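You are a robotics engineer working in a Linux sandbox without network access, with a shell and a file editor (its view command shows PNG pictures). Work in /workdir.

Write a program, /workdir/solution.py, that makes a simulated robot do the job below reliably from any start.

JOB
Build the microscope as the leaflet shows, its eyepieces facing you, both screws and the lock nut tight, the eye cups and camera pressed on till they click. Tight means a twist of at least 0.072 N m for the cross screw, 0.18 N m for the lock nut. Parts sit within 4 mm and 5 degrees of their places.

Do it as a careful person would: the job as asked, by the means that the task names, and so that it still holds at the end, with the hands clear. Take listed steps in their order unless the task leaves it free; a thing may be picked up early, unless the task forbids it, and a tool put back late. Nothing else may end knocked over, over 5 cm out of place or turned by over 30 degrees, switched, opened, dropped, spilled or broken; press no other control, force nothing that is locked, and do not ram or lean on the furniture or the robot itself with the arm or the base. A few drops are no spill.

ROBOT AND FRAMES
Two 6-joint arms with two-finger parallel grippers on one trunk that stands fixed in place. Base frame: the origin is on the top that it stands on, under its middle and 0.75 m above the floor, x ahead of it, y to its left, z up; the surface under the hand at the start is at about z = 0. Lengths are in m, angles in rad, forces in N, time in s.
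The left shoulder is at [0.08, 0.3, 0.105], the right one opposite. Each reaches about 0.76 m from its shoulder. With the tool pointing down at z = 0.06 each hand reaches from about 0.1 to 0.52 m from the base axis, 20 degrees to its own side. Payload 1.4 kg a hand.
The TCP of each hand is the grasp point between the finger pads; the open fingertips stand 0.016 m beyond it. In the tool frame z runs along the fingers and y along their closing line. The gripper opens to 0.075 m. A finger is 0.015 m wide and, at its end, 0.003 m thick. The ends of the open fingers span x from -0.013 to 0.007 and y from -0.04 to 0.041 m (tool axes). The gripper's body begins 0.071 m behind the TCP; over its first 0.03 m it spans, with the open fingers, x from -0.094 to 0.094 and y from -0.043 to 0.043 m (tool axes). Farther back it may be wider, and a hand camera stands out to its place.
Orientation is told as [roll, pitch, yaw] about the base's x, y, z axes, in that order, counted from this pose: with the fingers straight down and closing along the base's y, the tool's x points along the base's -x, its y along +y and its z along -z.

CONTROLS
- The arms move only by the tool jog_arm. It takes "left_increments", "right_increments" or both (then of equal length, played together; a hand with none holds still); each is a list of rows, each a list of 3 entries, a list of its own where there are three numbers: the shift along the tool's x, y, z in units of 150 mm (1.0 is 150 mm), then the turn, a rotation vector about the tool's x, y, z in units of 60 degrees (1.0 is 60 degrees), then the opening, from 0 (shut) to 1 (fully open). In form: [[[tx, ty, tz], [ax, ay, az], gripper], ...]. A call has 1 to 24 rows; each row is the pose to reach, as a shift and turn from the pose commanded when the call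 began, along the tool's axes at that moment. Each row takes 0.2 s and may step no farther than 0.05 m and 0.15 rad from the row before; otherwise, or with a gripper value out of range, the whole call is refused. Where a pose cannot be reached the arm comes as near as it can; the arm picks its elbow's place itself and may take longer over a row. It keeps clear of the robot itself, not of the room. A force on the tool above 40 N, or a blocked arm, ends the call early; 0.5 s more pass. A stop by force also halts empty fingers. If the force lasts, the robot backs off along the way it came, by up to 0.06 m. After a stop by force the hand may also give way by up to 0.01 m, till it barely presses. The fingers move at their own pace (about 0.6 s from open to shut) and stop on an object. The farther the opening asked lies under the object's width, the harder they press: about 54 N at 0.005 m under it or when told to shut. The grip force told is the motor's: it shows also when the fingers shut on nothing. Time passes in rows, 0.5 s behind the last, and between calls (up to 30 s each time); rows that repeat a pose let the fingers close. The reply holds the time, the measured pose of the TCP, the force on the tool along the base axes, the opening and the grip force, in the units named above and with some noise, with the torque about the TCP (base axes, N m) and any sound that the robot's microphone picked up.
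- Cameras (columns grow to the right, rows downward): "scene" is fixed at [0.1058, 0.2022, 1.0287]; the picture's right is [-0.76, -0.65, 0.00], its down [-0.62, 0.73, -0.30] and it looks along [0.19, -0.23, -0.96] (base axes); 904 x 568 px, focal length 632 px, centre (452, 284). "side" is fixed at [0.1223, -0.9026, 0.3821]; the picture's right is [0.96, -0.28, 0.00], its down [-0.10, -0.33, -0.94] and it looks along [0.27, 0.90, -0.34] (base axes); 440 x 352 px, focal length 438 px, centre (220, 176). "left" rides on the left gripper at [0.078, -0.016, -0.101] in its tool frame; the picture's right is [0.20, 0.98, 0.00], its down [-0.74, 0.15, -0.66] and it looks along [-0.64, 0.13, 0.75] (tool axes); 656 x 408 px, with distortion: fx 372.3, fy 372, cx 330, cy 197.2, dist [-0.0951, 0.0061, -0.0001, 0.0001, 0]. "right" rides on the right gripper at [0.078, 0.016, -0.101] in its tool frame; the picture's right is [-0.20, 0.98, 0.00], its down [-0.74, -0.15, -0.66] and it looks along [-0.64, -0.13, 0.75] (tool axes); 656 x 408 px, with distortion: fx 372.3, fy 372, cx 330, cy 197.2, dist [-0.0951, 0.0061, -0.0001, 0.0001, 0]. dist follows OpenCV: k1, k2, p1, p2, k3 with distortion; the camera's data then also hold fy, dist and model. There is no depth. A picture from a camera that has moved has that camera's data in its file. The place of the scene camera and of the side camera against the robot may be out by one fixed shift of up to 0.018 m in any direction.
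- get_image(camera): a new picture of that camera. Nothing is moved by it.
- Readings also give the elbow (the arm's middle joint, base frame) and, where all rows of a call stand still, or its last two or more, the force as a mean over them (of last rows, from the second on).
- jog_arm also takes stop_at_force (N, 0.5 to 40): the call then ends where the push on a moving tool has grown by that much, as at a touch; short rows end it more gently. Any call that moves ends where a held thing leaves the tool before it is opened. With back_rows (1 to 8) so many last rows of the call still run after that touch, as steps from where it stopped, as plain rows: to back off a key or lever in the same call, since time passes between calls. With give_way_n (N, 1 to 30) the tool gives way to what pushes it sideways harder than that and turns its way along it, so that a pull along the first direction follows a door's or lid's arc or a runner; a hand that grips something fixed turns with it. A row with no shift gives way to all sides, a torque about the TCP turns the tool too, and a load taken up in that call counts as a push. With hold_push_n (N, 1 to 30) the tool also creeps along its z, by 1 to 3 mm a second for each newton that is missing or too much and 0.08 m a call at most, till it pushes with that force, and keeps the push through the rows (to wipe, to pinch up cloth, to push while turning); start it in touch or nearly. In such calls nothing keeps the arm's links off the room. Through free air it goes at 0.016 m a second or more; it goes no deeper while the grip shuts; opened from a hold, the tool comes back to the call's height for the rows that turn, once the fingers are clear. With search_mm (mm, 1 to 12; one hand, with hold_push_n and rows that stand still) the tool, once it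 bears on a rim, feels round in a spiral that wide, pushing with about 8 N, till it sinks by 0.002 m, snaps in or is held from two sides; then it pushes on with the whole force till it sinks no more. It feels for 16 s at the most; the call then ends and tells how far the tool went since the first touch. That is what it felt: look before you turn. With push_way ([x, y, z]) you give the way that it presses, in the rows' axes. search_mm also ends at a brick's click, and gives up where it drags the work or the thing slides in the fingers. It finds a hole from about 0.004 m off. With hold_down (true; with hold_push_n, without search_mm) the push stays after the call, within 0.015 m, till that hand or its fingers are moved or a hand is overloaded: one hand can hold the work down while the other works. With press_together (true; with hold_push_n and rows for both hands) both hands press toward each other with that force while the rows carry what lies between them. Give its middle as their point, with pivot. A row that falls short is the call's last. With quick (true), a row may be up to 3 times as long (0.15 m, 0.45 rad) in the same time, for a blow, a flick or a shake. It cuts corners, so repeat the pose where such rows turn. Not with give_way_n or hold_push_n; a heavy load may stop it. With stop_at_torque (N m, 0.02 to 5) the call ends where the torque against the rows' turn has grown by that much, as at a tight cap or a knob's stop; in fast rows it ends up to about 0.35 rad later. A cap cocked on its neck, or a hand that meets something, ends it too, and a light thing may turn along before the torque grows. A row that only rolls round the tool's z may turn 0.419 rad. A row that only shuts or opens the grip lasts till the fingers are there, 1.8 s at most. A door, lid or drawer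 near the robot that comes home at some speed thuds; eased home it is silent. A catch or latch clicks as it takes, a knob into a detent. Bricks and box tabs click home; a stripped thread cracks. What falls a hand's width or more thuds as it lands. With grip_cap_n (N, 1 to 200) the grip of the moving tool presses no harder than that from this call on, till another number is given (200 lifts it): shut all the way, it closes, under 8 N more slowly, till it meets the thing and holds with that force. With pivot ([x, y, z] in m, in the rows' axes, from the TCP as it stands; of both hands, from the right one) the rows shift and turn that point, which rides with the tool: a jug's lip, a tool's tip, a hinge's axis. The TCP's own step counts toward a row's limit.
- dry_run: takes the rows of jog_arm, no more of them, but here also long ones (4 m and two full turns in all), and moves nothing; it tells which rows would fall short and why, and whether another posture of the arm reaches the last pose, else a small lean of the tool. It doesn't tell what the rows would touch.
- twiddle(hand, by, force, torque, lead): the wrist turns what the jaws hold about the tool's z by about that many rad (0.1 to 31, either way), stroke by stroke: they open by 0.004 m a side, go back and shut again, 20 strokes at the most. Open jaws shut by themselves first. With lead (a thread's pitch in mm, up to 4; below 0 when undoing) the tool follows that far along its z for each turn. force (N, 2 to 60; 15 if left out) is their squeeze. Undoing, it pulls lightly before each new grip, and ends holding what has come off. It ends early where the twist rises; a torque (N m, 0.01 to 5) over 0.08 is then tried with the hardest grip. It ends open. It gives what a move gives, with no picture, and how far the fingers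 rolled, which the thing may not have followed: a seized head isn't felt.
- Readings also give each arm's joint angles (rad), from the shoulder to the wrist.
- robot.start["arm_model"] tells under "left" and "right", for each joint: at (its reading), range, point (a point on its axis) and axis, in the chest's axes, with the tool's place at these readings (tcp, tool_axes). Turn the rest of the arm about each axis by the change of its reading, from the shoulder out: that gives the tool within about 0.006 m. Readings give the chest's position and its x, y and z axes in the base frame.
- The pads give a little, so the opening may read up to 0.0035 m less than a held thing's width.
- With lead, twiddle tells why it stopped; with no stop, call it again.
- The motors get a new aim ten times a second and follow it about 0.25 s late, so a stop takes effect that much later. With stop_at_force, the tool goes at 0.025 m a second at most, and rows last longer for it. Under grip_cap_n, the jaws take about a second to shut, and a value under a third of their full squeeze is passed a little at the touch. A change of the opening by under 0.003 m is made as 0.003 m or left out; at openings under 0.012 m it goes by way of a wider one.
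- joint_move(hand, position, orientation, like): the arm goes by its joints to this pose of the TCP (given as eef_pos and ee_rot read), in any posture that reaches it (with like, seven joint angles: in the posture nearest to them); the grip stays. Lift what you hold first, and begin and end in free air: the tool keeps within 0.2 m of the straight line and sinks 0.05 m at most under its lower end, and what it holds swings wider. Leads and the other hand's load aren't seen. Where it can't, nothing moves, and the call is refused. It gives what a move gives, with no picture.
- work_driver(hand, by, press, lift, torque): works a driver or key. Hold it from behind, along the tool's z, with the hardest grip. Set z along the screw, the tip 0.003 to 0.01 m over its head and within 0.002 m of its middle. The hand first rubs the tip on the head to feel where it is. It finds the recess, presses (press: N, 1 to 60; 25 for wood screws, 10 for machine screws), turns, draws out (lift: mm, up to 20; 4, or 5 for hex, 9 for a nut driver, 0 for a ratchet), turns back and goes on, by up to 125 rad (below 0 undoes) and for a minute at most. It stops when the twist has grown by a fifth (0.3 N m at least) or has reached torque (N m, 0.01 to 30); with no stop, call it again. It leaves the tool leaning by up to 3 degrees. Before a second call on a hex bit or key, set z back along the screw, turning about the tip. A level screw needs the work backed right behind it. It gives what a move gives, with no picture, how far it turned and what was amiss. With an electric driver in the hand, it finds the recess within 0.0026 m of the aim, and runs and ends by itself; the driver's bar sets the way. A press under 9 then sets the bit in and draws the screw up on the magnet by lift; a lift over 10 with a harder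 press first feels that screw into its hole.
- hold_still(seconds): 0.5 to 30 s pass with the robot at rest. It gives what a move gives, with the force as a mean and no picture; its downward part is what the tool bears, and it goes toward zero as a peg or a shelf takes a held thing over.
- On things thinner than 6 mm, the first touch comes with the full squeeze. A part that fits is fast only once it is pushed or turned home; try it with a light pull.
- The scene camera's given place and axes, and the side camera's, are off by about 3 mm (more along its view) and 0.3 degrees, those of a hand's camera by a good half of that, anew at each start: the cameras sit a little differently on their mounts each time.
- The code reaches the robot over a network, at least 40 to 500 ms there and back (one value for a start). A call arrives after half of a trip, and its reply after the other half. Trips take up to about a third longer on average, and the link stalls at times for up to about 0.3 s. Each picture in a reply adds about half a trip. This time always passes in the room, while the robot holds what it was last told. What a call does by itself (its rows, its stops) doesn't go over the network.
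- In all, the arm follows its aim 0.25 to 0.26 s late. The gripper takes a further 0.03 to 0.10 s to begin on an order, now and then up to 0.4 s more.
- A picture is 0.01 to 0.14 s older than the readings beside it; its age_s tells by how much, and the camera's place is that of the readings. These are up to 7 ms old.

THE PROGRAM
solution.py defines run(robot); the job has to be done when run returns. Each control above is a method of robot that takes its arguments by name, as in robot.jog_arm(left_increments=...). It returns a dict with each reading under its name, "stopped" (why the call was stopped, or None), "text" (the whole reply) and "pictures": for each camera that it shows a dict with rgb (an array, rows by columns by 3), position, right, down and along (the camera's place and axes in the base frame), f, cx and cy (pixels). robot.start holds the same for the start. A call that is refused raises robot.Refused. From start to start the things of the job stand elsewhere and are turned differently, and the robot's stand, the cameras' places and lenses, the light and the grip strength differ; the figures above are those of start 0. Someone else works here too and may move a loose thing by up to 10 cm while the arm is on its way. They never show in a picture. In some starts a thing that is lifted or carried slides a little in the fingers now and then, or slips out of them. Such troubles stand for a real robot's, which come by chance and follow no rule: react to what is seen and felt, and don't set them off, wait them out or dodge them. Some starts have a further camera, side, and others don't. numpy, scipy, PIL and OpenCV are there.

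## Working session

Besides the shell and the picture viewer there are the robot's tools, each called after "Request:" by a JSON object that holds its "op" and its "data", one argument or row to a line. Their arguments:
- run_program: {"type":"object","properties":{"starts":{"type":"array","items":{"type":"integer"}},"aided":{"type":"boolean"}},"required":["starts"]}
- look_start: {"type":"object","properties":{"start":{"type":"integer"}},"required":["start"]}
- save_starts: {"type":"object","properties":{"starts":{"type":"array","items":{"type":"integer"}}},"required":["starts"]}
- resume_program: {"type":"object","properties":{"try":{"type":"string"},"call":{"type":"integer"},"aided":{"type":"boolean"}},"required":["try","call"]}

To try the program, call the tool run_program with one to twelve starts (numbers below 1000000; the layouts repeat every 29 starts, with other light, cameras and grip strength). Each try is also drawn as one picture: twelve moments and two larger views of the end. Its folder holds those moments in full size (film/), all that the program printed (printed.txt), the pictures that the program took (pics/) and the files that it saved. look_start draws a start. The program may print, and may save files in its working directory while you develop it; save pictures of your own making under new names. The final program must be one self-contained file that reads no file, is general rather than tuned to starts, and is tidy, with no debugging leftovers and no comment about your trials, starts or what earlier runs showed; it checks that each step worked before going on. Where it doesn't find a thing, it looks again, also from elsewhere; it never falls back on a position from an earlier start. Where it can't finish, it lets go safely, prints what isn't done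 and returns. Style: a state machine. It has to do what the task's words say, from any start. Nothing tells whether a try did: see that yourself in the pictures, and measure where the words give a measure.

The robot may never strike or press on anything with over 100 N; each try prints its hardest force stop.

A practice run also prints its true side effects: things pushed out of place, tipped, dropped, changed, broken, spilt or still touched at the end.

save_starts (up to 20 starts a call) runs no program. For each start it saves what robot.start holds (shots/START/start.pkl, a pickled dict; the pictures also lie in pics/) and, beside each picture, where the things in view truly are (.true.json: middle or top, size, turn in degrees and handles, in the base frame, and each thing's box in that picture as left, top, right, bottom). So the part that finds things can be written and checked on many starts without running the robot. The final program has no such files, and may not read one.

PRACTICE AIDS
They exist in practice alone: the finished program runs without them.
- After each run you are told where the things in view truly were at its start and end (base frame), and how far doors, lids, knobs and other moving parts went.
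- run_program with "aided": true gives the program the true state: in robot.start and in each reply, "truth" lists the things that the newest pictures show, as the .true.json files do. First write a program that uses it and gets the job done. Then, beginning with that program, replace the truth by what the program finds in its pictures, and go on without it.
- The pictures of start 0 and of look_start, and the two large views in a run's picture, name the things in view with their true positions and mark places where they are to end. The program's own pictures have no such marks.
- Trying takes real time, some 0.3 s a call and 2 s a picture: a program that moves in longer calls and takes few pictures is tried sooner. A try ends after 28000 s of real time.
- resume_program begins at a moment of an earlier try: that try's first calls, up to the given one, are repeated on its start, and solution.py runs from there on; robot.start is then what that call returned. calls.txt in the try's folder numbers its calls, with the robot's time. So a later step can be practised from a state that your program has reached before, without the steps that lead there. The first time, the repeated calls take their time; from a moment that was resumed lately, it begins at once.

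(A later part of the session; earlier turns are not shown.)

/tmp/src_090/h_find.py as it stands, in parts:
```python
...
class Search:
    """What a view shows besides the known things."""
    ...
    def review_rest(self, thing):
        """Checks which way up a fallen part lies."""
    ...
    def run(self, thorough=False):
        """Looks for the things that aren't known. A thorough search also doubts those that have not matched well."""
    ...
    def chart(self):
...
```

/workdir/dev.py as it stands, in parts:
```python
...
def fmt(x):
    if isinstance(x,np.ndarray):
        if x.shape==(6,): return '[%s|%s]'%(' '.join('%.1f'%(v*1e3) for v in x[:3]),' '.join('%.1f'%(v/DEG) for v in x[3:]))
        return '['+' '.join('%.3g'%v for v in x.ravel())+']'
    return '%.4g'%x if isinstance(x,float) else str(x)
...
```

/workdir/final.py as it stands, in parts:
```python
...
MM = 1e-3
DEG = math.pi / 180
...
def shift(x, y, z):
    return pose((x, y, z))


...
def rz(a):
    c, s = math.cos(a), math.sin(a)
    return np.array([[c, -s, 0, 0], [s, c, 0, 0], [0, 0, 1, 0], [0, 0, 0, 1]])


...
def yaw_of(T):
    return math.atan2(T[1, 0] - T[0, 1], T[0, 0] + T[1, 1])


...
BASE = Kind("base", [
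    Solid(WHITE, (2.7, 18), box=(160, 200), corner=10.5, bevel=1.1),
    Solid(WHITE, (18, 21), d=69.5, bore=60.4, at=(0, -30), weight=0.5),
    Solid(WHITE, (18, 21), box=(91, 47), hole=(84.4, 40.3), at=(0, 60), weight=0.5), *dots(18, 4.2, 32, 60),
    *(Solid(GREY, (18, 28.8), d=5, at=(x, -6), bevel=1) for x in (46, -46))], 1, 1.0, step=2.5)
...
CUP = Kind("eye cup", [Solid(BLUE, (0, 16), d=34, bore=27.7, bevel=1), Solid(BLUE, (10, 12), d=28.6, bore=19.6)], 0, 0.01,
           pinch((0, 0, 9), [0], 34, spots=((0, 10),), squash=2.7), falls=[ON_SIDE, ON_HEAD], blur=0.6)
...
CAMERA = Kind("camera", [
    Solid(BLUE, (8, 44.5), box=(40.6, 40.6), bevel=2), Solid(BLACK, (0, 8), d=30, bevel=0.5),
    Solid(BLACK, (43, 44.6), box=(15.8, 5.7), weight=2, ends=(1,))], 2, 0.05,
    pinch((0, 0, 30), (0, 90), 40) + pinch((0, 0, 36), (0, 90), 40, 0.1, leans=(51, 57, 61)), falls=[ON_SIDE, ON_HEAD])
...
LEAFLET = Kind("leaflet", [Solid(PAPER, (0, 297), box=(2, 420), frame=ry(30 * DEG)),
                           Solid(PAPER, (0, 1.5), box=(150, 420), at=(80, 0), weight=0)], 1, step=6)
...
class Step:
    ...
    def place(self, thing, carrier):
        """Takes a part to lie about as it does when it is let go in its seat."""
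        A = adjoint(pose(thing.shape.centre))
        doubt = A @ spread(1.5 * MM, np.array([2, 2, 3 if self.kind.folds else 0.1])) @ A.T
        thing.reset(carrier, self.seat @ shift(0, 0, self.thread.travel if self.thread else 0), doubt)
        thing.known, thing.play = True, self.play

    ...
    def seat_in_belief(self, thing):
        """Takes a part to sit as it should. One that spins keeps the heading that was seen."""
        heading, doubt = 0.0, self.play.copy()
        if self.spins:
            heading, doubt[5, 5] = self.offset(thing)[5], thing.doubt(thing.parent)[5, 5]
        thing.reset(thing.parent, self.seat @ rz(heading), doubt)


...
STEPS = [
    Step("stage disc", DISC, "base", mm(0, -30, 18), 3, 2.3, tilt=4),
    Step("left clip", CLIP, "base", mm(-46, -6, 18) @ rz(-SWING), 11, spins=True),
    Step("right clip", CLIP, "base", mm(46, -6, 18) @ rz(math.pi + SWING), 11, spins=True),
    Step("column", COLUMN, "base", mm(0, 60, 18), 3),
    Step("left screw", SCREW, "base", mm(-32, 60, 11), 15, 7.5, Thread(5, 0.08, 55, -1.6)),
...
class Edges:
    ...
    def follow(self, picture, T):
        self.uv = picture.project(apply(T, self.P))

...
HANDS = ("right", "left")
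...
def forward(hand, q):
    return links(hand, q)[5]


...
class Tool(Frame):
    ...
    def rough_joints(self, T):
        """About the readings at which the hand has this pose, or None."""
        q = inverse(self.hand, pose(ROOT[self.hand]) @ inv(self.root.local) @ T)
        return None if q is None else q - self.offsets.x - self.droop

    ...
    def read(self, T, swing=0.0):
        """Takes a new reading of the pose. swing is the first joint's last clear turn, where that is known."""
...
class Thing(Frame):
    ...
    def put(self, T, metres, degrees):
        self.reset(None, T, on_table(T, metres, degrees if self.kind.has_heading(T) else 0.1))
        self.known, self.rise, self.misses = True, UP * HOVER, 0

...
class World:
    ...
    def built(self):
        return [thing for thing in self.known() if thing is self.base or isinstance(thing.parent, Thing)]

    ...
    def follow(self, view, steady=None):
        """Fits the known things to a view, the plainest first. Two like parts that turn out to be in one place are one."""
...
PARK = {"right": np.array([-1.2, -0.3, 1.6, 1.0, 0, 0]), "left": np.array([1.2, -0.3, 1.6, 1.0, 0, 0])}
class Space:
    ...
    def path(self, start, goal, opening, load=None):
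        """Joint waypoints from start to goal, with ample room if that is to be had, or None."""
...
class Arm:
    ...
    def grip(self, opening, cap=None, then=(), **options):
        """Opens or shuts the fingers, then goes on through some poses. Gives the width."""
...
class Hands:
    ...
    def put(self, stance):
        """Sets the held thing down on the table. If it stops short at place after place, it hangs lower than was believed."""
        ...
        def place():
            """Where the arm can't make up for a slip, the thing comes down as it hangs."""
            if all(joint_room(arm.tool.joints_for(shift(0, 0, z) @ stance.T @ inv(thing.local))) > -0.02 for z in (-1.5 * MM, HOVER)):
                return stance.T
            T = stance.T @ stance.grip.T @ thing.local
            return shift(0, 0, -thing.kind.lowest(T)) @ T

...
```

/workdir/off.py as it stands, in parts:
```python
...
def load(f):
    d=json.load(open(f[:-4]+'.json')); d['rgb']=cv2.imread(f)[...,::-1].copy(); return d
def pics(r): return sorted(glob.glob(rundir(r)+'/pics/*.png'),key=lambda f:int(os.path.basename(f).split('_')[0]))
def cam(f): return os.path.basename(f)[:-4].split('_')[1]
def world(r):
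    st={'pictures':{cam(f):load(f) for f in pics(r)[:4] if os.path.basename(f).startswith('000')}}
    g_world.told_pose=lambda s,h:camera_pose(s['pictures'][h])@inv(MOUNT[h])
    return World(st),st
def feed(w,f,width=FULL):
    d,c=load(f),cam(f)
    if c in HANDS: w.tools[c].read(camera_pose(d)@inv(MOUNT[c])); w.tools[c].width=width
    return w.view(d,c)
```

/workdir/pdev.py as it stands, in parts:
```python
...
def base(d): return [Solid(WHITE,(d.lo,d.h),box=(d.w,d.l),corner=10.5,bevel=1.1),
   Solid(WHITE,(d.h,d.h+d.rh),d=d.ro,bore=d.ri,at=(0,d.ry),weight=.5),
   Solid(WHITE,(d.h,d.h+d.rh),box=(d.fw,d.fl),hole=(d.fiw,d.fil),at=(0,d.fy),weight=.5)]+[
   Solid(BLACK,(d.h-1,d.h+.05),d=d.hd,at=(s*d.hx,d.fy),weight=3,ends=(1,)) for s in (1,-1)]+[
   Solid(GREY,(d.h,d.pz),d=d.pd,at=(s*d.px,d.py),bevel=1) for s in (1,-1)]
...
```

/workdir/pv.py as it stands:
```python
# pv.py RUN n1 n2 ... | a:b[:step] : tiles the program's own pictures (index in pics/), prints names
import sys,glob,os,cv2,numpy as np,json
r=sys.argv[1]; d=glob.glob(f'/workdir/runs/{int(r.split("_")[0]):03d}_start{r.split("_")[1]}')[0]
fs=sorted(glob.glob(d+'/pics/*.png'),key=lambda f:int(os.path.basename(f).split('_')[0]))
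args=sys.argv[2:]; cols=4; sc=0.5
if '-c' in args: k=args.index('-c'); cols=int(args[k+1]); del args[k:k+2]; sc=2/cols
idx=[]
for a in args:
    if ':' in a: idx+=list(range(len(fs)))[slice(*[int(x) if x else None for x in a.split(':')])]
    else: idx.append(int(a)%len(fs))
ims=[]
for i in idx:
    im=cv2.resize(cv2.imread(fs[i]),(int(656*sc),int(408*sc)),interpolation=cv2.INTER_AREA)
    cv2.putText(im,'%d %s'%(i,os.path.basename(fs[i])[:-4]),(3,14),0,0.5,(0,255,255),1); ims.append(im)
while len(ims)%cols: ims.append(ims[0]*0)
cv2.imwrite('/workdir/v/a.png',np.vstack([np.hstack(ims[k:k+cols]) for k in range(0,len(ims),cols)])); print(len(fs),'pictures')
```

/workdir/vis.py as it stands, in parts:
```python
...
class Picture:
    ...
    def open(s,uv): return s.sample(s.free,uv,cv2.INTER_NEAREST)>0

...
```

View /workdir/v/a125.png

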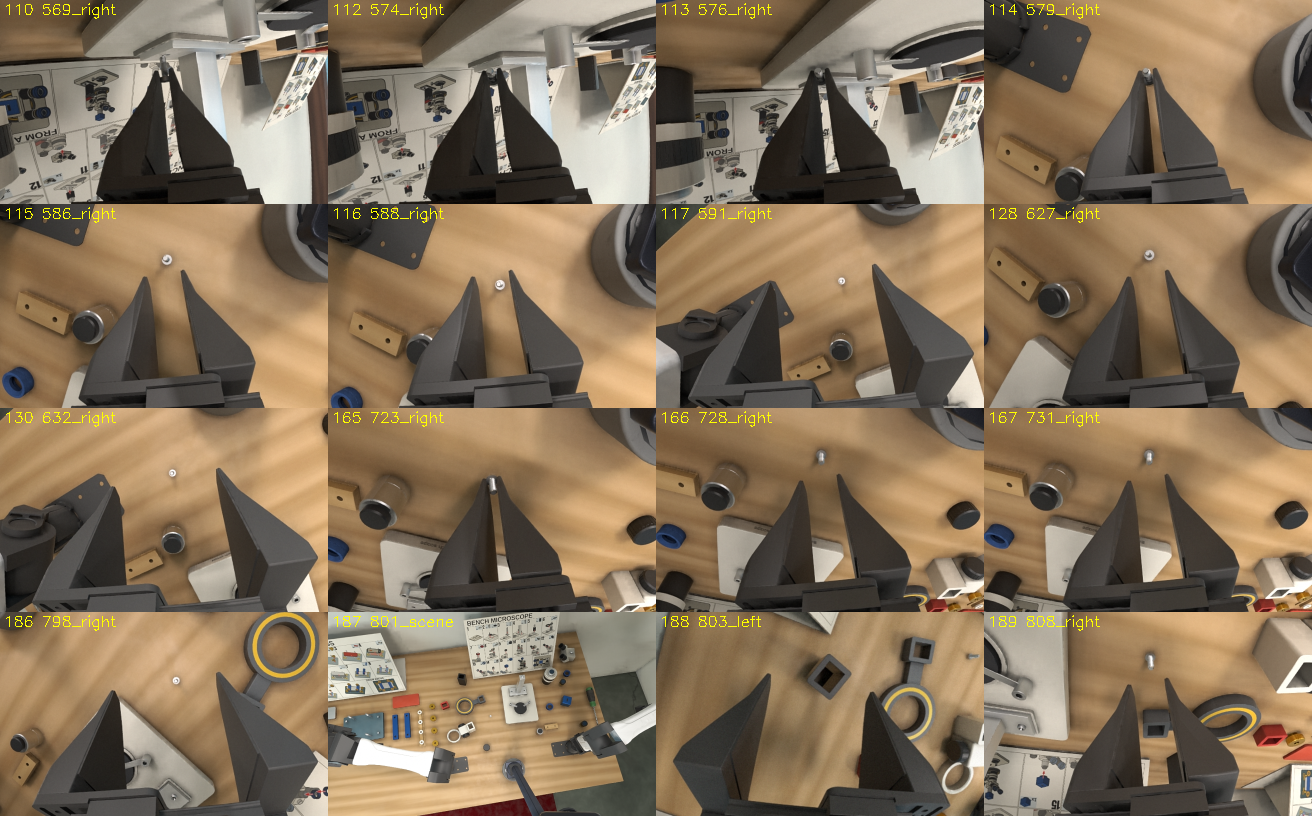

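View /workdir/v/a133.png

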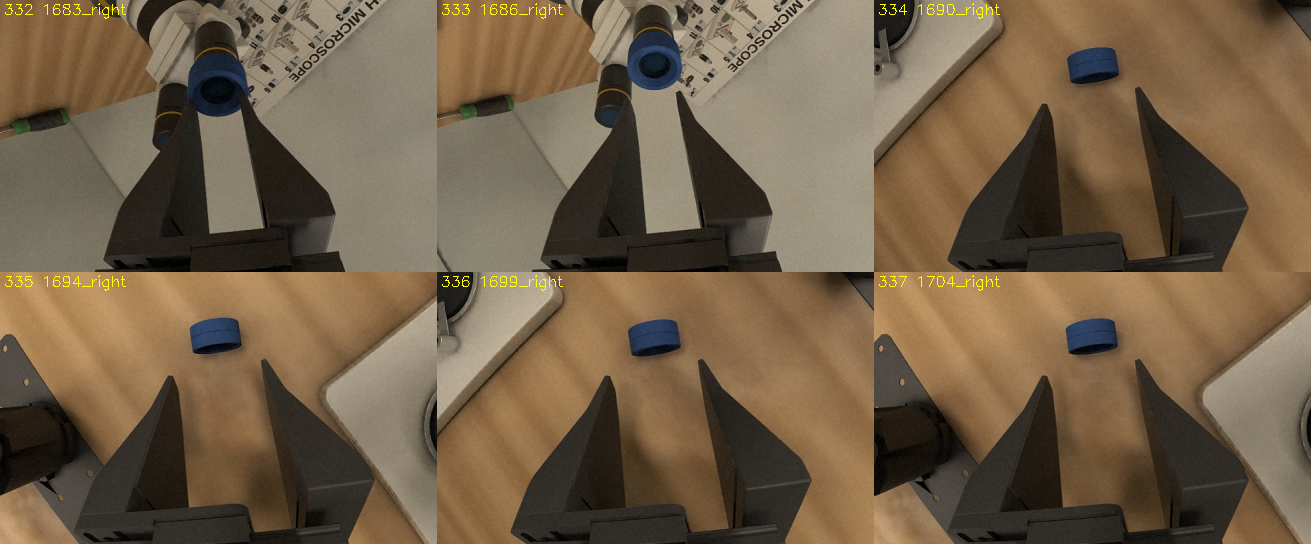

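```bash
cd /workdir && cat off.py; grep -n "def put_away" -B32 -A22 src/k_hands.py; grep -n "    def look_at_load" -A24 src/k_hands.py; grep -n "refused" src/*.py; grep -n "def guesses_on_base" -B22 -A48 src/h_find.py; grep -n "^SCREW\|^LAMP" -A4 src/c_parts.py; python3 -c "
import json;d=json.load(open('runs/090_start130/pics/1521_right.json'));print({k:v for k,v in d.items() if k in('position','along','right','down')})"
```

```text
from dev import *
import glob,g_world
def load(f):
    d=json.load(open(f[:-4]+'.json')); d['rgb']=cv2.imread(f)[...,::-1].copy(); return d
def pics(r): return sorted(glob.glob(rundir(r)+'/pics/*.png'),key=lambda f:int(os.path.basename(f).split('_')[0]))
def cam(f): return os.path.basename(f)[:-4].split('_')[1]
def world(r):
    st={'pictures':{cam(f):load(f) for f in pics(r)[:4] if os.path.basename(f).startswith('000')}}
    g_world.told_pose=lambda s,h:camera_pose(s['pictures'][h])@inv(MOUNT[h])
    return World(st),st
def feed(w,f,width=FULL):
    d,c=load(f),cam(f)
    if c in HANDS: w.tools[c].read(camera_pose(d)@inv(MOUNT[c])); w.tools[c].width=width
    return w.view(d,c)
302-    def put(self, stance):
303-        """Sets the held thing down on the table. If it stops short at place after place, it hangs lower than was believed."""
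304-        arm = self.arms[stance.hand]
305-        thing = arm.held
306-
307-        def place():
308-            """Where the arm can't make up for a slip, the thing comes down as it hangs."""
309-            if all(joint_room(arm.tool.joints_for(shift(0, 0, z) @ stance.T @ inv(thing.local))) > -0.02 for z in (-1.5 * MM, HOVER)):
310-                return stance.T
311-            T = stance.T @ stance.grip.T @ thing.local
312-            return shift(0, 0, -thing.kind.lowest(T)) @ T
313-
314-        def goal(height):
315-            return shift(0, 0, height) @ place() @ inv(thing.local)
316-
317-        arm.travel(arm.joints_for(goal(HOVER)))
318-        self.look_at_load(arm)
319-        note("load", thing.kind.name, twist(thing.local @ stance.grip.T))
320-        arm.settle(goal(HOVER), 2 * MM)
321-        arm.glide([goal(4 * MM), goal(-1.5 * MM)], 4 * MM)
322-        note("put", thing.kind.name, twist(inv(stance.T) @ thing.T))
323-        miss = apply(thing.T - place(), thing.shape.centre)
324-        if miss[2] > (4 + 3 * arm.balks) * MM or norm(miss[:2]) > 12 * MM:
325-            arm.balks += 1
326-            self.world.table.shun(apply(stance.T, thing.shape.centre))
327-            arm.glide([pose(UP * HOVER) @ arm.tool.T], 5 * MM)
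328-            raise Trouble("the %s does not come down on the table" % thing.kind.name)
329-        self.release(arm, stance, None)
330-        thing.put(shift(*(thing.T - stance.T)[:2, 3], 0) @ stance.T, 1.5 * MM, 2)
331-        self.withdraw(arm, stance)
332-        self.look(arm.hand)
333-
334:    def put_away(self, arm, pick):
335-        """Sets the held thing down, as it now lies in the fingers, on a free spot near where it came from."""
336-        hold = copy.copy(pick)
337-        hold.grip = arm.grasp.shifted(inv(arm.held.local))
338-        for method, stance in ((Planner, hold), (TightPlanner, hold), (TightPlanner, pick)):
339-            planner = method(self.world, arm.held)
340-            errand = planner.transfer([stance], planner.spots(pick.T[:3, 3]))
341-            if errand:
342-                return self.put(errand.goal)
343-        if arm.held.kind.lowest(pick.T) > 0.01:
344-            raise Stuck("there is no place to put the %s down" % arm.held.kind.name)
345-        return self.put(pick)
346-
347-    def lower_and_open(self):
348-        """The last resort: a held thing is lowered till it rests on something, and let go."""
349-        for arm in self.arms.values():
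350-            if arm.held:
351-                arm.glide([shift(0, 0, -arm.held.kind.lowest(arm.held.T)) @ arm.tool.T], 5 * MM, stop_at_force=10)
352-                self.forget(arm.held)
29:    def look_at_load(self, arm, steady=False):
30-        """Looks at the held thing, which may have slid or swung between the pads. A soft one is out of shape and never matches well."""
31-        thing, spot, soft = arm.held, arm.grasp.spot, arm.grasp.squash > 0
32-        view, size = self.look(arm.hand, thing if steady or soft else None), min(thing.shape.radius, 0.035)
33-        if view.quality.get(thing, 1.0) < (0.33 if soft else SEEN if steady else 0.55) and thing.kind is not SCREW:
34-            down, A = -arm.tool.T[2, :3] * (1, 0, 1), adjoint(inv(thing.local) @ pose(spot))
35-            above = thing.shape.high[2] - apply(inv(thing.local), spot)[2] if view.lacks(thing, 0.35) else 0.0
36-            poses = [about(spot, ry(angle * DEG)) @ pose(down * drop) @ thing.local
37-                     for drop in np.arange(0, max(0.6 * size, above), size / 4) for angle in (0, -12, 12, -24, 24)]
38-            self.world.seek(view, thing, poses, A @ spread(np.array([0.12 * size, 0.5 * MM, 0.12 * size]), np.array([3, 5, 3])) @ A.T)
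39-        return view
40-
41-    def park(self, hand):
42-        arm = self.arms[hand]
43-        if np.abs(arm.tool.q - PARK[hand]).max() > 0.1:
44-            arm.travel(PARK[hand], FULL, self.world.unknown_height())
45-
46-    def park_both(self):
47-        for hand in sorted(HANDS, key=lambda hand: -norm(self.arms[hand].tool.q - PARK[hand])):
48-            self.park(hand)
49-
50-    def use(self, hand):
51-        self.park(OTHER[hand])
52-        return self.arms[hand]
53-
src/g_world.py:158:        self.base, self.table, self.refused, self.mirages = self.things[0], Table(), [], []
src/g_world.py:171:        return any(hand == other and np.abs(q - p).max() < 0.2 for other, p in self.refused)
src/j_arm.py:144:            self.world.refused.append((self.hand, q))
src/j_arm.py:151:            self.world.refused.append((self.hand, q))
src/k_hands.py:246:                self.world.refused.append((arm.hand, arm.joints_for(goal(0))))
src/l_fit.py:76:        self.world.refused.append((arm.hand, arm.tool.q))
src/n_base.py:79:            self.world.refused.append((arm.hand, start))
src/o_job.py:204:        self.world.refused.clear()
src/o_job.py:231:            self.world.refused.clear()
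279-        found and note("   patch", middle.round(), size * 1000, scale * 1000, *["%s %.2f" % (f[2].name, f[0]) for f in found])
280-        if worth > (0.5 if kind is SCREW else 1.0):
281-            worth, T = self.best_turn(kind, T, worth)
282-        taken = worth > 1.0 and worth > max(min(LIKELY + 0.08 * self.world.mistakes(kind, T), SURE), least)
283-        if taken:
284-            self.adopt(wanted[kind], T, worth)
285-        return taken
286-
287-    def marks(self):
288-        """The edges on the base and its flat parts that no known thing accounts for, and the height of what lies under each pixel.
289-
290-        Both are given for every other row and column."""
291-        inside = (self.outline(BASE.shape, self.world.base.T) & (self.picture.free > 0))[::2, ::2]
292-        rays = self.picture.rays(np.argwhere(inside)[:, ::-1] * 2)
293-        depth, what = cast(self.others, rays)
294-        heights, faces = np.zeros(inside.shape), np.full(inside.shape, -1, np.float32)
295-        heights[inside] = apply(inv(self.back), rays * np.minimum(depth, 9)[:, None])[:, 2]
296-        faces[inside] = np.where((what[:, 2] == 0) & (np.abs(heights[inside] - 0.022) < 6 * MM), 20 * what[:, 0] + what[:, 1], -1)
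297-        plain = (faces >= 0) & (cv2.erode(faces, np.ones((5, 5))) == cv2.dilate(faces, np.ones((5, 5))))
298-        slope = np.sqrt(sum((g[::2, ::2, :3] ** 2).sum(-1) for g in self.picture.gradients(1)))
299-        return (plain & (slope > 0.07)).astype(np.float32), heights * (faces >= 0)
300-
301:    def guesses_on_base(self, kind, marks, heights):
302-        """The poses in which a part may lie at the two places with most marks."""
303-        size = kind.shape.radius / self.grain(self.world.base) / 2
304-        density = cv2.GaussianBlur(marks, (0, 0), 0.5 * size) * (heights > 0)
305-        for _ in range(2):
306-            v, u = np.unravel_index(density.argmax(), density.shape)
307-            for rest in kind.rests if density[v, u] * size > 1 else ():
308-                place = self.on_table(2 * np.array([[u, v]]), heights[v, u] + apply(rest, kind.shape.centre)[2])[0]
309-                for yaw in range(0, 360, 15) if kind.has_heading(rest) else (0,):
310-                    yield shift(0, 0, heights[v, u]) @ kind.laid(rest, place, yaw * DEG)
311-            cv2.circle(density, (int(u), int(v)), int(1.5 * size), 0, -1)
312-
313-    def search_base(self, thing):
314-        """On the base the colours tell little, so a dropped part is known by its edges, which have to be new ones."""
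315-        kind, base, found = thing.kind, self.world.base, [(0.0, None)]
316-        if not self.view.shows(base) or self.grain(base) > 1 * MM:
317-            return
318-        marks, heights = self.marks()
319-        for guess in self.guesses_on_base(kind, marks, heights):
320-            fit = self.fit(kind, guess, 0.25 * kind.shape.radius, 6, base)
321-            if fit.amount > 8:
322-                T = inv(self.back) @ fit.solve().T
323-                fit.edges.follow(self.picture, fit.T)
324-                novelty = np.average(self.picture.sample(marks, fit.edges.uv / 2), weights=fit.edges.weight)
325-                found.append((fit.quality + min(novelty, 1 if kind is SCREW else 0.35) - 0.08 * self.world.mistakes(kind, T), T))
326-        worth, T = max(found, key=lambda option: option[0])
327-        worth and note("   on base", kind.name, worth, apply(T, kind.shape.centre), T[:3, 2])
328-        if worth > (1.4 if kind is SCREW else 1.05):
329-            thing.put(T, 2 * MM, 4)
330-            self.world.observe(self.view, thing)
331-            thing.grain, thing.fallen = 0.0, True
332-
333-    def chart(self):
334-        table = self.world.table
335-        seen = apply(self.back, table.points)
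336-        uv = self.picture.project(seen)
337-        near = (seen[:, 2] > 0.05) & (np.hypot(seen[:, 0], seen[:, 1]) < 1.3 * seen[:, 2])
338-        light = cv2.GaussianBlur(self.light, (0, 0), 1.3)
339-        edges = np.hypot(cv2.Sobel(light, -1, 1, 0), cv2.Sobel(light, -1, 0, 1)) > 0.3
340-        marred = cv2.dilate(cv2.erode(self.open, np.ones((5, 5), np.uint8)) & (edges | ~self.wood), np.ones((5, 5), np.uint8))
341-        masks = (self.open & self.wood, self.open & ~self.wood, marred)
342-        table.mark(*(near & (self.picture.sample(mask, uv, cv2.INTER_NEAREST) > 0) for mask in masks), self.world.known())
106:SCREW = Kind("screw", [Solid(STEEL, (0, 15), d=5, bevel=0.6), Solid(STEEL, (15, 18.9), d=8.6, bevel=0.9)], 0, 0.004,
107-             pinch((0, 0, 16.7), [0], 8.6, spots=CORNERS_OF_PADS, leans=LEANS + (83.5, 95, 105, 115, 125, 135))
108-             + pinch((9.4, 0, 3.2), [90], 19, 2.0, ((0, 13.8), (5, 14.2), (-4, 14.2)), frame=inv(LYING)),
109-             step=0.8, rest=LYING, gap=-0.3, blur=0.9)
110-LONG = Kind("long spacer", [sleeve(BLACK, 70)], 2, 0.06,
--
112:LAMP = Kind("ring lamp", [
113-    sleeve(GREY, 20), Solid(GREY, (0, 13.5), box=(22, 32), at=(0, -31.5), bevel=0.5),
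114-    Solid(GREY, (0, 16), d=90, bore=56, at=(0, -90), bevel=0.5),
115-    Solid(YELLOW, (15, 16.1), d=78, bore=68, at=(0, -90), weight=0.6)], 1, 0.15,
116-    [g for y in (-4, -10) for g in pinch((0, y, 13), SIDES, 36, spots=((0, 9),), leans=LEANS + (16, 24))]
{'position': [0.0712, -0.2225, 0.2112], 'right': [-0.986, 0.1612, 0.0431], 'down': [0.1639, 0.8875, 0.4308], 'along': [0.0312, 0.4318, -0.9014]}
```

```bash
cd /workdir && sed -n "$(grep -n '^class Fetching' src/i_plan.py | cut -d: -f1),+75p" src/i_plan.py; grep -n "^class Kind" -A62 src/c_parts.py; python3 pv.py 90_130 291 292 293 294 300 301 302 303 -c 4
```

```text
class Fetching:
    """Chooses the next errand for a step: the fitting itself, a change of grip, or clearing something away."""

    def __init__(self, world, step, carrier):
        self.world, self.step, self.seat = world, step, carrier.T @ step.seat
        self.loose = world.movable()
        self.planners = [Planner(world, thing) for thing in self.loose if thing.kind is step.kind]

    def fittings(self, planner):
        return cheapest(s for hand in HANDS for s in planner.fittings(hand, self.seat, self.step, table_grips(planner.kind)))

    def direct(self, planner, fittings):
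        goals = {(s.hand, s.grip): s for s in fittings}
        return cheapest(Errand(planner.thing, pick, goals[hand, pick.grip], True) for hand in HANDS
                        for pick in planner.picks(hand, planner.thing.T, [s.grip for s in fittings if s.hand == hand], 6, planner.thing.rise))

    def regrip(self, planner, onward):
        spots = planner.spots((planner.thing.T[:3, 3] + self.world.base.T[:3, 3]) / 2)
        return cheapest([planner.transfer(planner.all_picks, spots, {hand: [s.grip for s in onward if s.hand == hand] for hand in HANDS})])

    def errand(self, choosy):
        """A choosy search changes the grip where that gives a clearly better fitting."""
        fittings = [self.fittings(planner) for planner in self.planners]
        if not any(fittings):
            return clearing(self.world, self.fittings(Planner(self.world, self.planners[0].thing, self.loose)))
        for slack in (0.6, math.inf) if choosy else (math.inf,):
            for way in (self.direct, self.regrip):
                found = cheapest(errand for planner, options in zip(self.planners, fittings) if options
                                 for errand in way(planner, [s for s in options if s.cost < options[0].cost + slack]))
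                if found:
                    return found[0]
        return next(filter(None, (rescue(self.world, planner.thing) for planner in self.planners)), None)


def stays_in_reach(world, thing):
    """Whether a hand will still get at a thing when the microscope has been built up to it."""
    planner = Planner(world, thing, world.movable(), world.coming(thing.kind))
    return any(planner.picks(hand, thing.T, planner.grips, 1) for hand in HANDS)


def rescue(world, thing):
    """An errand that brings a thing from an awkward place to an easier one, or that makes room for doing so.

    The best place is one where the right hand can take it from straight above. What can't be stood up at once is first laid on its side."""
    upright = {"right": [grip for grip in sound_grips(thing.kind) if (thing.kind.rests[0] @ grip.T)[2, 2] < -0.98], "left": []}
    sides = [(Planner, k) for k, rest in enumerate(thing.rests) if k and abs(rest[2, 2]) < 0.9]
    for method, rest in [(Planner, 0), *sides, (TightPlanner, 0), (HookPlanner, 0)]:
        planner = method(world, thing, rest=rest)
        spots = [p for p in planner.spots((thing.T[:3, 3] + EASY_PLACE) / 2) if norm(p - thing.T[:3, 3]) > 0.05]
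        errand = (not rest and planner.transfer(planner.all_picks, spots, upright) or planner.transfer(planner.all_picks, spots)
                  or clearing(world, method(world, thing, world.movable(), rest=rest).all_picks, [thing]))
        if errand:
            return errand
    return None


def turning_stance(world, thing, angle):
    """A stance from which a part can be turned in its seat: at the part itself, or at an eye cup on it."""
    riders = [t for t in world.built() if t.parent is thing]
    later = Planner(world, thing, riders)
    for handle in [t for t in riders if t.kind is CUP] + [thing]:
        for stance in Planner(world, handle).in_place():
            stance = stance.against(thing)
            poses = [thing.T @ rz(angle * s) @ inv(thing.T) @ X for s in (0.5, 1.1) for X in stance.poses[-4::3]]
            if (handle is thing or abs(stance.grip.T[0, 1]) > 0.8) and later.allows(stance, poses):
                return stance
    return None


def clearing(world, stances, kept=(), depth=2):
    """An errand that takes a part out of the way of one of these stances."""
    options = []
    for stance in stances:
        tool = world.tools[stance.hand]
        balls = np.vstack([tool.balls(tool.rough_joints(T), stance.opening) for T in stance.poses])
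        things = [t for t in world.movable() if t not in kept and touches(t, balls, BODY_GAP)]
46:class Kind:
47-    """A kind of thing: its shape, how many turns leave it alike (0: all), its mass and its grips.
48-
49-    rest is how it is laid out and falls are the other ways in which it can come to lie.
50-    gap is how near the fingers may come to other things when they take it."""
51-
52-    def __init__(self, name, solids, folds, mass=0.0, grips=(), step=1.5, rest=np.eye(4), falls=(), gap=0.8, blur=0.35):
53-        self.name, self.shape, self.folds, self.mass, self.gap = name, Shape(solids, step, blur), folds, mass, gap * MM
54-        self.grips, self.rests, self.colour = list(grips), [rest] + [toppled(solids, *fall) for fall in falls], solids[0].colour
55-        self.colours = [2 * solid.colour + side for solid in solids[:2] for side in (0, 1)]
56-        self.turns = [rz(2 * math.pi * k / (folds or 24)) for k in range(folds or 24)]
57-        self.skin = np.vstack([solid.skin(6 * self.shape.step) for solid in solids])
58-        self.sizes = np.array([0.12 if self.colour in (STEEL, PINE) else 0.55, 2.0]) * self.shape.radius
59-
60-    def has_heading(self, T):
61-        """Whether it makes a difference how a part in this pose is turned on the table."""
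62-        return self.folds or abs(T[2, 2]) < 0.9
63-
64-    def lowest(self, T):
65-        return apply(T, self.skin)[:, 2].min()
66-
67-    def laid(self, rest, place, yaw):
68-        """The pose of a part that rests with its middle over a place."""
69-        T = rz(yaw) @ rest
70-        return shift(*(place - apply(T, self.shape.centre))[:2], 0) @ T
71-
72-
73-def dots(z, d, x, y=0):
74-    """A pair of dark holes in a face."""
75-    return [Solid(BLACK, (z - 1, z + 0.05), d=d, at=(s * x, y), weight=3, ends=(1,)) for s in (1, -1)]
76-
77-
78-def sleeve(colour, height):
79-    return Solid(colour, (0, height), box=(36, 32), hole=(24.5, 20.5), bevel=0.6)
80-
81-
82-TIPS = ((0, 12), (4, 12.5), (-3, 12.5))
83-CORNERS_OF_PADS = ((0, 13), (4, 13.5), (-3, 13.5))
84-ON_SIDE, ON_FACE, ON_HEAD = (90, 0), (90, 90), (180, 0)
85-LYING = mm(0, 0, 2.5) @ ry(83.5 * DEG)
86-OCULAR = mm(0, -43.5, 52) @ rx(45 * DEG)
87-
88-BASE = Kind("base", [
89-    Solid(WHITE, (2.7, 18), box=(160, 200), corner=10.5, bevel=1.1),
90-    Solid(WHITE, (18, 21), d=69.5, bore=60.4, at=(0, -30), weight=0.5),
91-    Solid(WHITE, (18, 21), box=(91, 47), hole=(84.4, 40.3), at=(0, 60), weight=0.5), *dots(18, 4.2, 32, 60),
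92-    *(Solid(GREY, (18, 28.8), d=5, at=(x, -6), bevel=1) for x in (46, -46))], 1, 1.0, step=2.5)
93-DISC = Kind("stage disc", [Solid(BLACK, (0, 7), d=60, bevel=0.5), Solid(BLACK, (3.1, 6.5), d=60.1, ends=(-1,))], 0, 0.03,
94-            pinch((0, 0, 4), [0], 60, spots=((0, 13.7), (4, 14), (-3, 14))))
95-CLIP = Kind("stage clip", [
96-    Solid(STEEL, (0, 17), d=12, bevel=0.4), Solid(BLACK, (16, 17.05), d=4.8, weight=2, ends=(1,)),
97-    Solid(STEEL, (7.4, 8.2), box=(29, 8.1), at=(19.5, 0), ends=(1,))], 1, 0.01,
98-    pinch((0, 0, 11), ENDS, 12, spots=((0, 9),)) + pinch((0, 0, 14), ROUND, 12, 0.3, TIPS[:1])
99-    + pinch((25, 0, 7.8), ENDS, 8.1, 1.5, TIPS[:1]), step=1)
100-COLUMN = Kind("column", [
101-    Solid(STEEL, (0, 8), box=(84, 40), bevel=0.3, ends=(1,)), Solid(STEEL, (8, 165.5), box=(24, 20), bevel=0.4),
102-    Solid(STEEL, (165.5, 178.6), d=7.5, bevel=0.8), *dots(8, 5.2, 32)], 2, 0.4,
103-    [g for z, cost in ((150, 1.2), (115, 0.9), (80, 0.2), (50, 0)) for leans, more in ((LEANS[:-3], 0), (LEANS[-3:], 0.7))
104-     for heading, width in ((0, 20), (90, 24)) for g in pinch((0, 0, z), [heading], width, cost + more, leans=leans)],
105-    step=2, falls=[(93.6, 90), (100.8, 0)])
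106-SCREW = Kind("screw", [Solid(STEEL, (0, 15), d=5, bevel=0.6), Solid(STEEL, (15, 18.9), d=8.6, bevel=0.9)], 0, 0.004,
107-             pinch((0, 0, 16.7), [0], 8.6, spots=CORNERS_OF_PADS, leans=LEANS + (83.5, 95, 105, 115, 125, 135))
108-             + pinch((9.4, 0, 3.2), [90], 19, 2.0, ((0, 13.8), (5, 14.2), (-4, 14.2)), frame=inv(LYING)),
311 pictures
```

View /workdir/runs/090_start130/film.png

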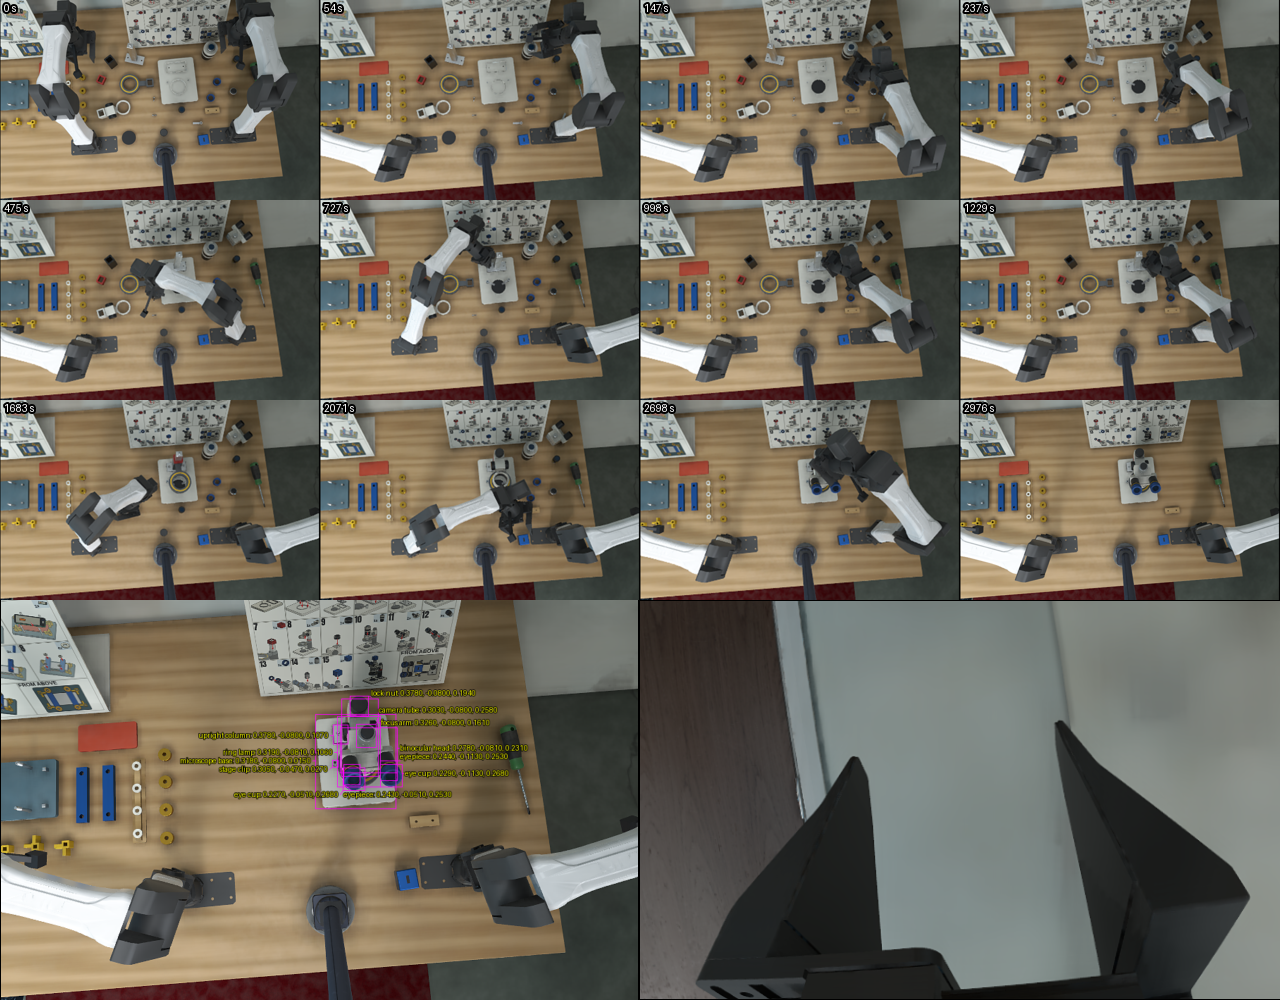

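```bash
cd /workdir && cat > t120.py <<'E'
from off import *
import i_plan,time
r='90_130'; w,st=world(r); fs=pics(r)
w.base.put(shift(.318,-.08,0)@rz(-89*DEG),1*MM,.5); built={'base':w.base}
for s,t in zip(STEPS[:-1],w.things[1:]):
    s.place(t,built[s.carrier]); s.seat_in_belief(t); built[s.name]=t
for h in HANDS: w.tools[h].read(forward(h,PARK[h]))
c=[t for t in w.things if t.kind is CAMERA][0]
for k in (295,296,297,298,299,291,292,293):
    for h in HANDS: w.tools[h].read(forward(h,PARK[h]))
    v=w.follow(feed(w,fs[k])); s=Search(w,v); s.run(True); s.chart()
    print(k,os.path.basename(fs[k]),c.known and fmt(c.T[:3,3]),yaw_of(c.T)/DEG, fmt(w.tools[cam(fs[k])].T[:3,3]) if cam(fs[k]) in HANDS else '',fmt(w.tools['right'].q.round(2)[None]))
for h in HANDS: w.tools[h].read(forward(h,PARK[h]))
import pickle
for M in (Planner,TightPlanner):
    p=M(w,c); t=time.time()
    for s in p.all_picks:
        T=s.T@s.grip.T; print(M.__name__,s.hand,'%.2f'%s.cost,T[:3,2].round(2),T[:3,0].round(2),w.tools[s.hand].rough_joints(T).round(2))
    print(time.time()-t)
E
timeout 100 python3 t120.py 2>&1 | tail -40; cat > t121.py <<'E'
from off import *
import h_find
h_find.note=lambda *a: 'rests' in a[0] and print(*map(fmt,a))
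r='90_133'; w,st=world(r); fs=pics(r)
w.tools['left'].read(forward('left',PARK['left']))
cups=[t for t in w.things if t.kind is CUP]
for t in w.things:
    if t is not cups[0] and t.kind is not BASE and t.kind is not LEAFLET: pass
for k in range(334,341):
    v=w.follow(feed(w,fs[k],50*MM)); s=Search(w,v)
    c=[t for t in cups if t.known]
    if not c: s.run(True); c=[t for t in cups if t.known]
    else: s.review_rest(c[0])
    print(k,c and (c[0].T[:3,2].round(2),c[0].T[:3,3].round(3),v.quality.get(c[0])))
E
timeout 60 python3 t121.py 2>&1 | tail -20; sed -n "$(grep -n '^class Planner' src/i_plan.py | cut -d: -f1),+95p" src/i_plan.py
```

```text
   patch [451 55] 7.22 0.9564 wooden block -1.00
   patch [471 92] 4.892 0.9783 wooden block -1.00
   patch [506 164] 5.011 1.023 wooden block -1.00
   patch [496 114] 20.74 1.006 wooden block -1.00
   patch [477 72] 19.13 0.9827 wooden block -1.00
295 1543_right.png False 0.0 [0.205 0.111 0.191] [0.91 0.39 1.37 1.09 0.69 1.36]
   leaflet 0.6093 -1 [0.584 0.313] 8
   patch [45 212] 36.41 0.7428 camera 1.19
   patch [46 100] 1.842 0.614 wooden block -1.00
296 1545_right.png False 0.0 [0.113 0.0427 0.148] [1.3 -0.01 1.76 1.21 -0.08 1.86]
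   leaflet 1 -1 [0.464 -0.109] -8
297 1548_right.png False 0.0 [0.308 0.113 0.126] [1.08 0.55 1.09 1.31 -0.47 1.84]
  nudged base 0.5597 0.7752 [-13.3 4.6 3.7|-0.2 0.6 -0.4]
   leaflet 1 -1 [0.524 -0.347] 8
   patch [34 261] 23.87 0.8367 wooden block 1.46
298 1551_right.png False 0.0 [0.466 -0.151 0.149] [0.19 0.37 1.3 1.32 0.1 1.91]
   review wooden block 1.338 1.388
   leaflet 0.4356 0 [0.524 -0.347] 8
299 1555_left.png False 0.0 [0.104 -0.131 0.154] [-1.2 -0.3 1.6 1 -0 0]
   leaflet 0.2727 0 [0.464 -0.0587] 8
   patch [321 103] 55.69 0.542 camera 1.60
291 1521_right.png [0.0605 -0.159 1.78e-06] 4.6862187800761035 [0.0631 -0.152 0.0845] [1.45 -0.12 2.15 1.39 0.05 -0.18]
   leaflet 0 0 [0.464 -0.649] -8
292 1523_right.png [0.0602 -0.159 2.7e-06] 4.691003916284996 [0.0612 -0.157 0.0601] [1.46 -0.12 2.24 1.29 0.05 -0.17]
   leaflet 0.2273 0 [0.464 -0.0587] 8
293 1530_right.png [0.0604 -0.159 2.12e-06] 4.671021269103061 [0.0629 -0.15 0.0891] [1.45 -0.12 2.13 1.4 0.05 -0.18]
0.06516385078430176
TightPlanner right 1.00 [-0.09 -0.18 -0.98] [ 0.08 -0.98  0.17] [ 1.46 -0.1   2.3   1.19  0.04 -0.16]
TightPlanner right 1.01 [-0.09 -0.18 -0.98] [-0.02 -0.98  0.18] [ 1.44 -0.11  2.28  1.21  0.04 -0.08]
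TightPlanner right 1.01 [-0.09 -0.18 -0.98] [ 0.08 -0.98  0.17] [ 1.46 -0.11  2.28  1.21  0.04 -0.16]
TightPlanner right 1.03 [-0.09 -0.18 -0.98] [-0.02 -0.98  0.18] [ 1.44 -0.1   2.3   1.18  0.04 -0.08]
TightPlanner right 1.19 [-0.19 -0.19 -0.96] [ 0.08 -0.98  0.17] [ 1.37 -0.08  2.27  1.23  0.13 -0.25]
TightPlanner right 1.21 [-0.18 -0.35 -0.92] [ 0.08 -0.94  0.34] [ 1.4   0.1   2.18  1.29  0.1  -0.21]
TightPlanner right 1.21 [-0.19 -0.19 -0.96] [ 0.08 -0.98  0.17] [ 1.37 -0.07  2.29  1.2   0.13 -0.25]
TightPlanner right 1.21 [-0.09 -0.17 -0.98] [-0.13 -0.98  0.18] [ 1.42 -0.12  2.29  1.21  0.04  0.  ]
TightPlanner right 1.22 [-0.18 -0.34 -0.92] [-0.03 -0.94  0.35] [ 1.38  0.1   2.19  1.29  0.1  -0.12]
TightPlanner right 1.23 [-0.18 -0.35 -0.92] [ 0.08 -0.94  0.34] [ 1.4   0.09  2.17  1.32  0.1  -0.21]
TightPlanner right 1.24 [-0.19 -0.2  -0.96] [ 0.18 -0.97  0.16] [ 1.4  -0.08  2.27  1.24  0.13 -0.33]
TightPlanner right 1.24 [-0.18 -0.34 -0.92] [-0.03 -0.94  0.35] [ 1.38  0.08  2.17  1.31  0.1  -0.12]
4.548313856124878
334 []
335 []
336 []
337 []
338 []
339 []
340 []
class Planner:
    """Plans the handling of one thing, which is to be set down in one of its rests if at all.

    The things in ignored count as taken away, the bodies in added as standing there too."""

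    BODY_GAP, ARRIVAL_GAP, LENIENCE = BODY_GAP, 7 * MM, 0.0

    def __init__(self, world, thing, ignored=(), added=(), rest=0):
        self.world, self.thing, self.kind, self.rest = world, thing, thing.kind, rest
        self.others = [(t.shape, t.T) for t in world.known() if t is not thing and t not in ignored] + list(added)
        self.spaces = {hand: Space(world, hand, self.others, True, 0.0, self.LENIENCE) for hand in HANDS}
        self.grips = sound_grips(self.kind)

    def strain(self, hand, T):
        """What a tool pose costs the joints; infinite where they don't reach it."""
        q = self.world.tools[hand].rough_joints(T)
        room = joint_room(q)
        if room < JOINT_GAP or self.world.refuses(hand, q):
            return math.inf
        return 0.03 / room + 0.1 * abs(q[4]) + 0.05 * abs(q[5]) + 0.2 * max(1.1 - q[2], 0)

    def near(self, hand, T):
        return norm(apply(T, self.kind.shape.centre) - ROOT[hand]) < 0.76 + self.kind.shape.radius

    def crowding(self, hand, poses, opening, margin=-math.inf):
        """What the nearness of things costs along these tool poses; infinite where the hand meets one."""
        space, worst = self.spaces[hand], 0.0
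        for T in poses:
            q = space.tool.rough_joints(T)
            if joint_room(q) < JOINT_GAP - 0.03:
                return math.inf
            finger, body, _ = space.gaps(q, opening, T=T)
            if finger < max(self.kind.gap, margin) or body < max(self.BODY_GAP, margin):
                return math.inf
            worst = max(worst, 0.3 * MM / (finger - self.kind.gap + 0.8 * MM) + 3 * MM / body)
        return worst

    def allows(self, stance, poses):
        """Whether the open hand of a stance reaches these tool poses and has room there."""
        return all(self.strain(stance.hand, T) < math.inf for T in poses) and self.crowding(stance.hand, poses, stance.opening) < math.inf

    def reaches(self, hand, T, grip, rise):
        """The part's like poses in which a hand reaches a grip over the table, with the strain; the easiest first."""
        poses = T @ np.array(self.kind.turns)
        tips = (poses @ grip.T)[:, 2] @ (LOW_POINTS + np.outer((0, grip.width / 2, 0, 0), np.sign(LOW_POINTS[1])))
        found = []
        for P in poses[tips.min(1) > self.kind.gap - 0.5 * MM]:
            strain = self.strain(hand, P @ grip.T)
            if strain < math.inf:
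                found.append((strain + self.strain(hand, pose(rise) @ P @ grip.T), P))
        return sorted((option for option in found if option[0] < math.inf), key=lambda option: option[0])

    def stance(self, hand, T, grip, rise, options=None):
        """The best way to stand at the part in pose T, from where it can be raised by the vector rise."""
        for strain, P in options or self.reaches(hand, T, grip, rise):
            tool = P @ grip.T
            lifted = [pose(rise * s) @ tool for s in np.linspace(0, 1, int(norm(rise) / 0.02) + 2)]
            cost = self.crowding(hand, lifted, grip.width)
            for gape in (16 * MM, 7 * MM) if cost < math.inf else ():
                opening = min(grip.width + gape, 75 * MM)
                for way in (-tool[:3, 2], unit(UP - tool[:3, 2]), UP):
                    standoff, poses, coming = self.approach(hand, P, tool, way, opening)
                    if coming < math.inf:
                        return Stance(hand, P, grip, way, standoff, opening, lifted + poses, strain / 2 + max(cost, coming) + 2 * MM / gape)
        return None

    def approach(self, hand, P, tool, way, opening):
        """The length, poses and cost of a straight way from the part to where the open hand has room to arrive."""
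        def gap(X):
            balls = moved(inv(P) @ X, hand_balls(hand, opening))
            return (self.kind.shape.distance(balls[:, :3]) - balls[:, 3]).min()

        for standoff in STANDOFFS:
            poses = [pose(way * standoff * s) @ tool for s in (0, 0.3, 0.6, 1)]
            if gap(poses[-1]) > 11 * MM:
                cost = self.crowding(hand, poses, opening) if all(gap(X) > 1.5 * MM for X in poses[:-1]) else math.inf
                if cost == math.inf or self.crowding(hand, poses[-1:], opening, self.ARRIVAL_GAP) < math.inf:
                    return standoff, poses, cost
        return 0.0, [], math.inf

    def picks(self, hand, T, grips, most, rise=UP * HOVER):
        """Up to so many stances from which the part in pose T can be lifted, the best first."""
        found = []
        reached = [(grip, self.reaches(hand, T, grip, rise)) for grip in grips if self.near(hand, T)]
        for grip, options in sorted((r for r in reached if r[1]), key=lambda r: r[0].cost + r[1][0][0] / 2):
            found += filter(None, [self.stance(hand, T, grip, rise, options)])
            if len(found) == most:
                break
        return cheapest(found)

    def all_picks(self):
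        grips = table_grips(self.kind, self.rest, self.thing.fallen)
        return cheapest(s for hand in HANDS for s in self.picks(hand, self.thing.T, grips, 8, self.thing.rise))

    def in_place(self):
```

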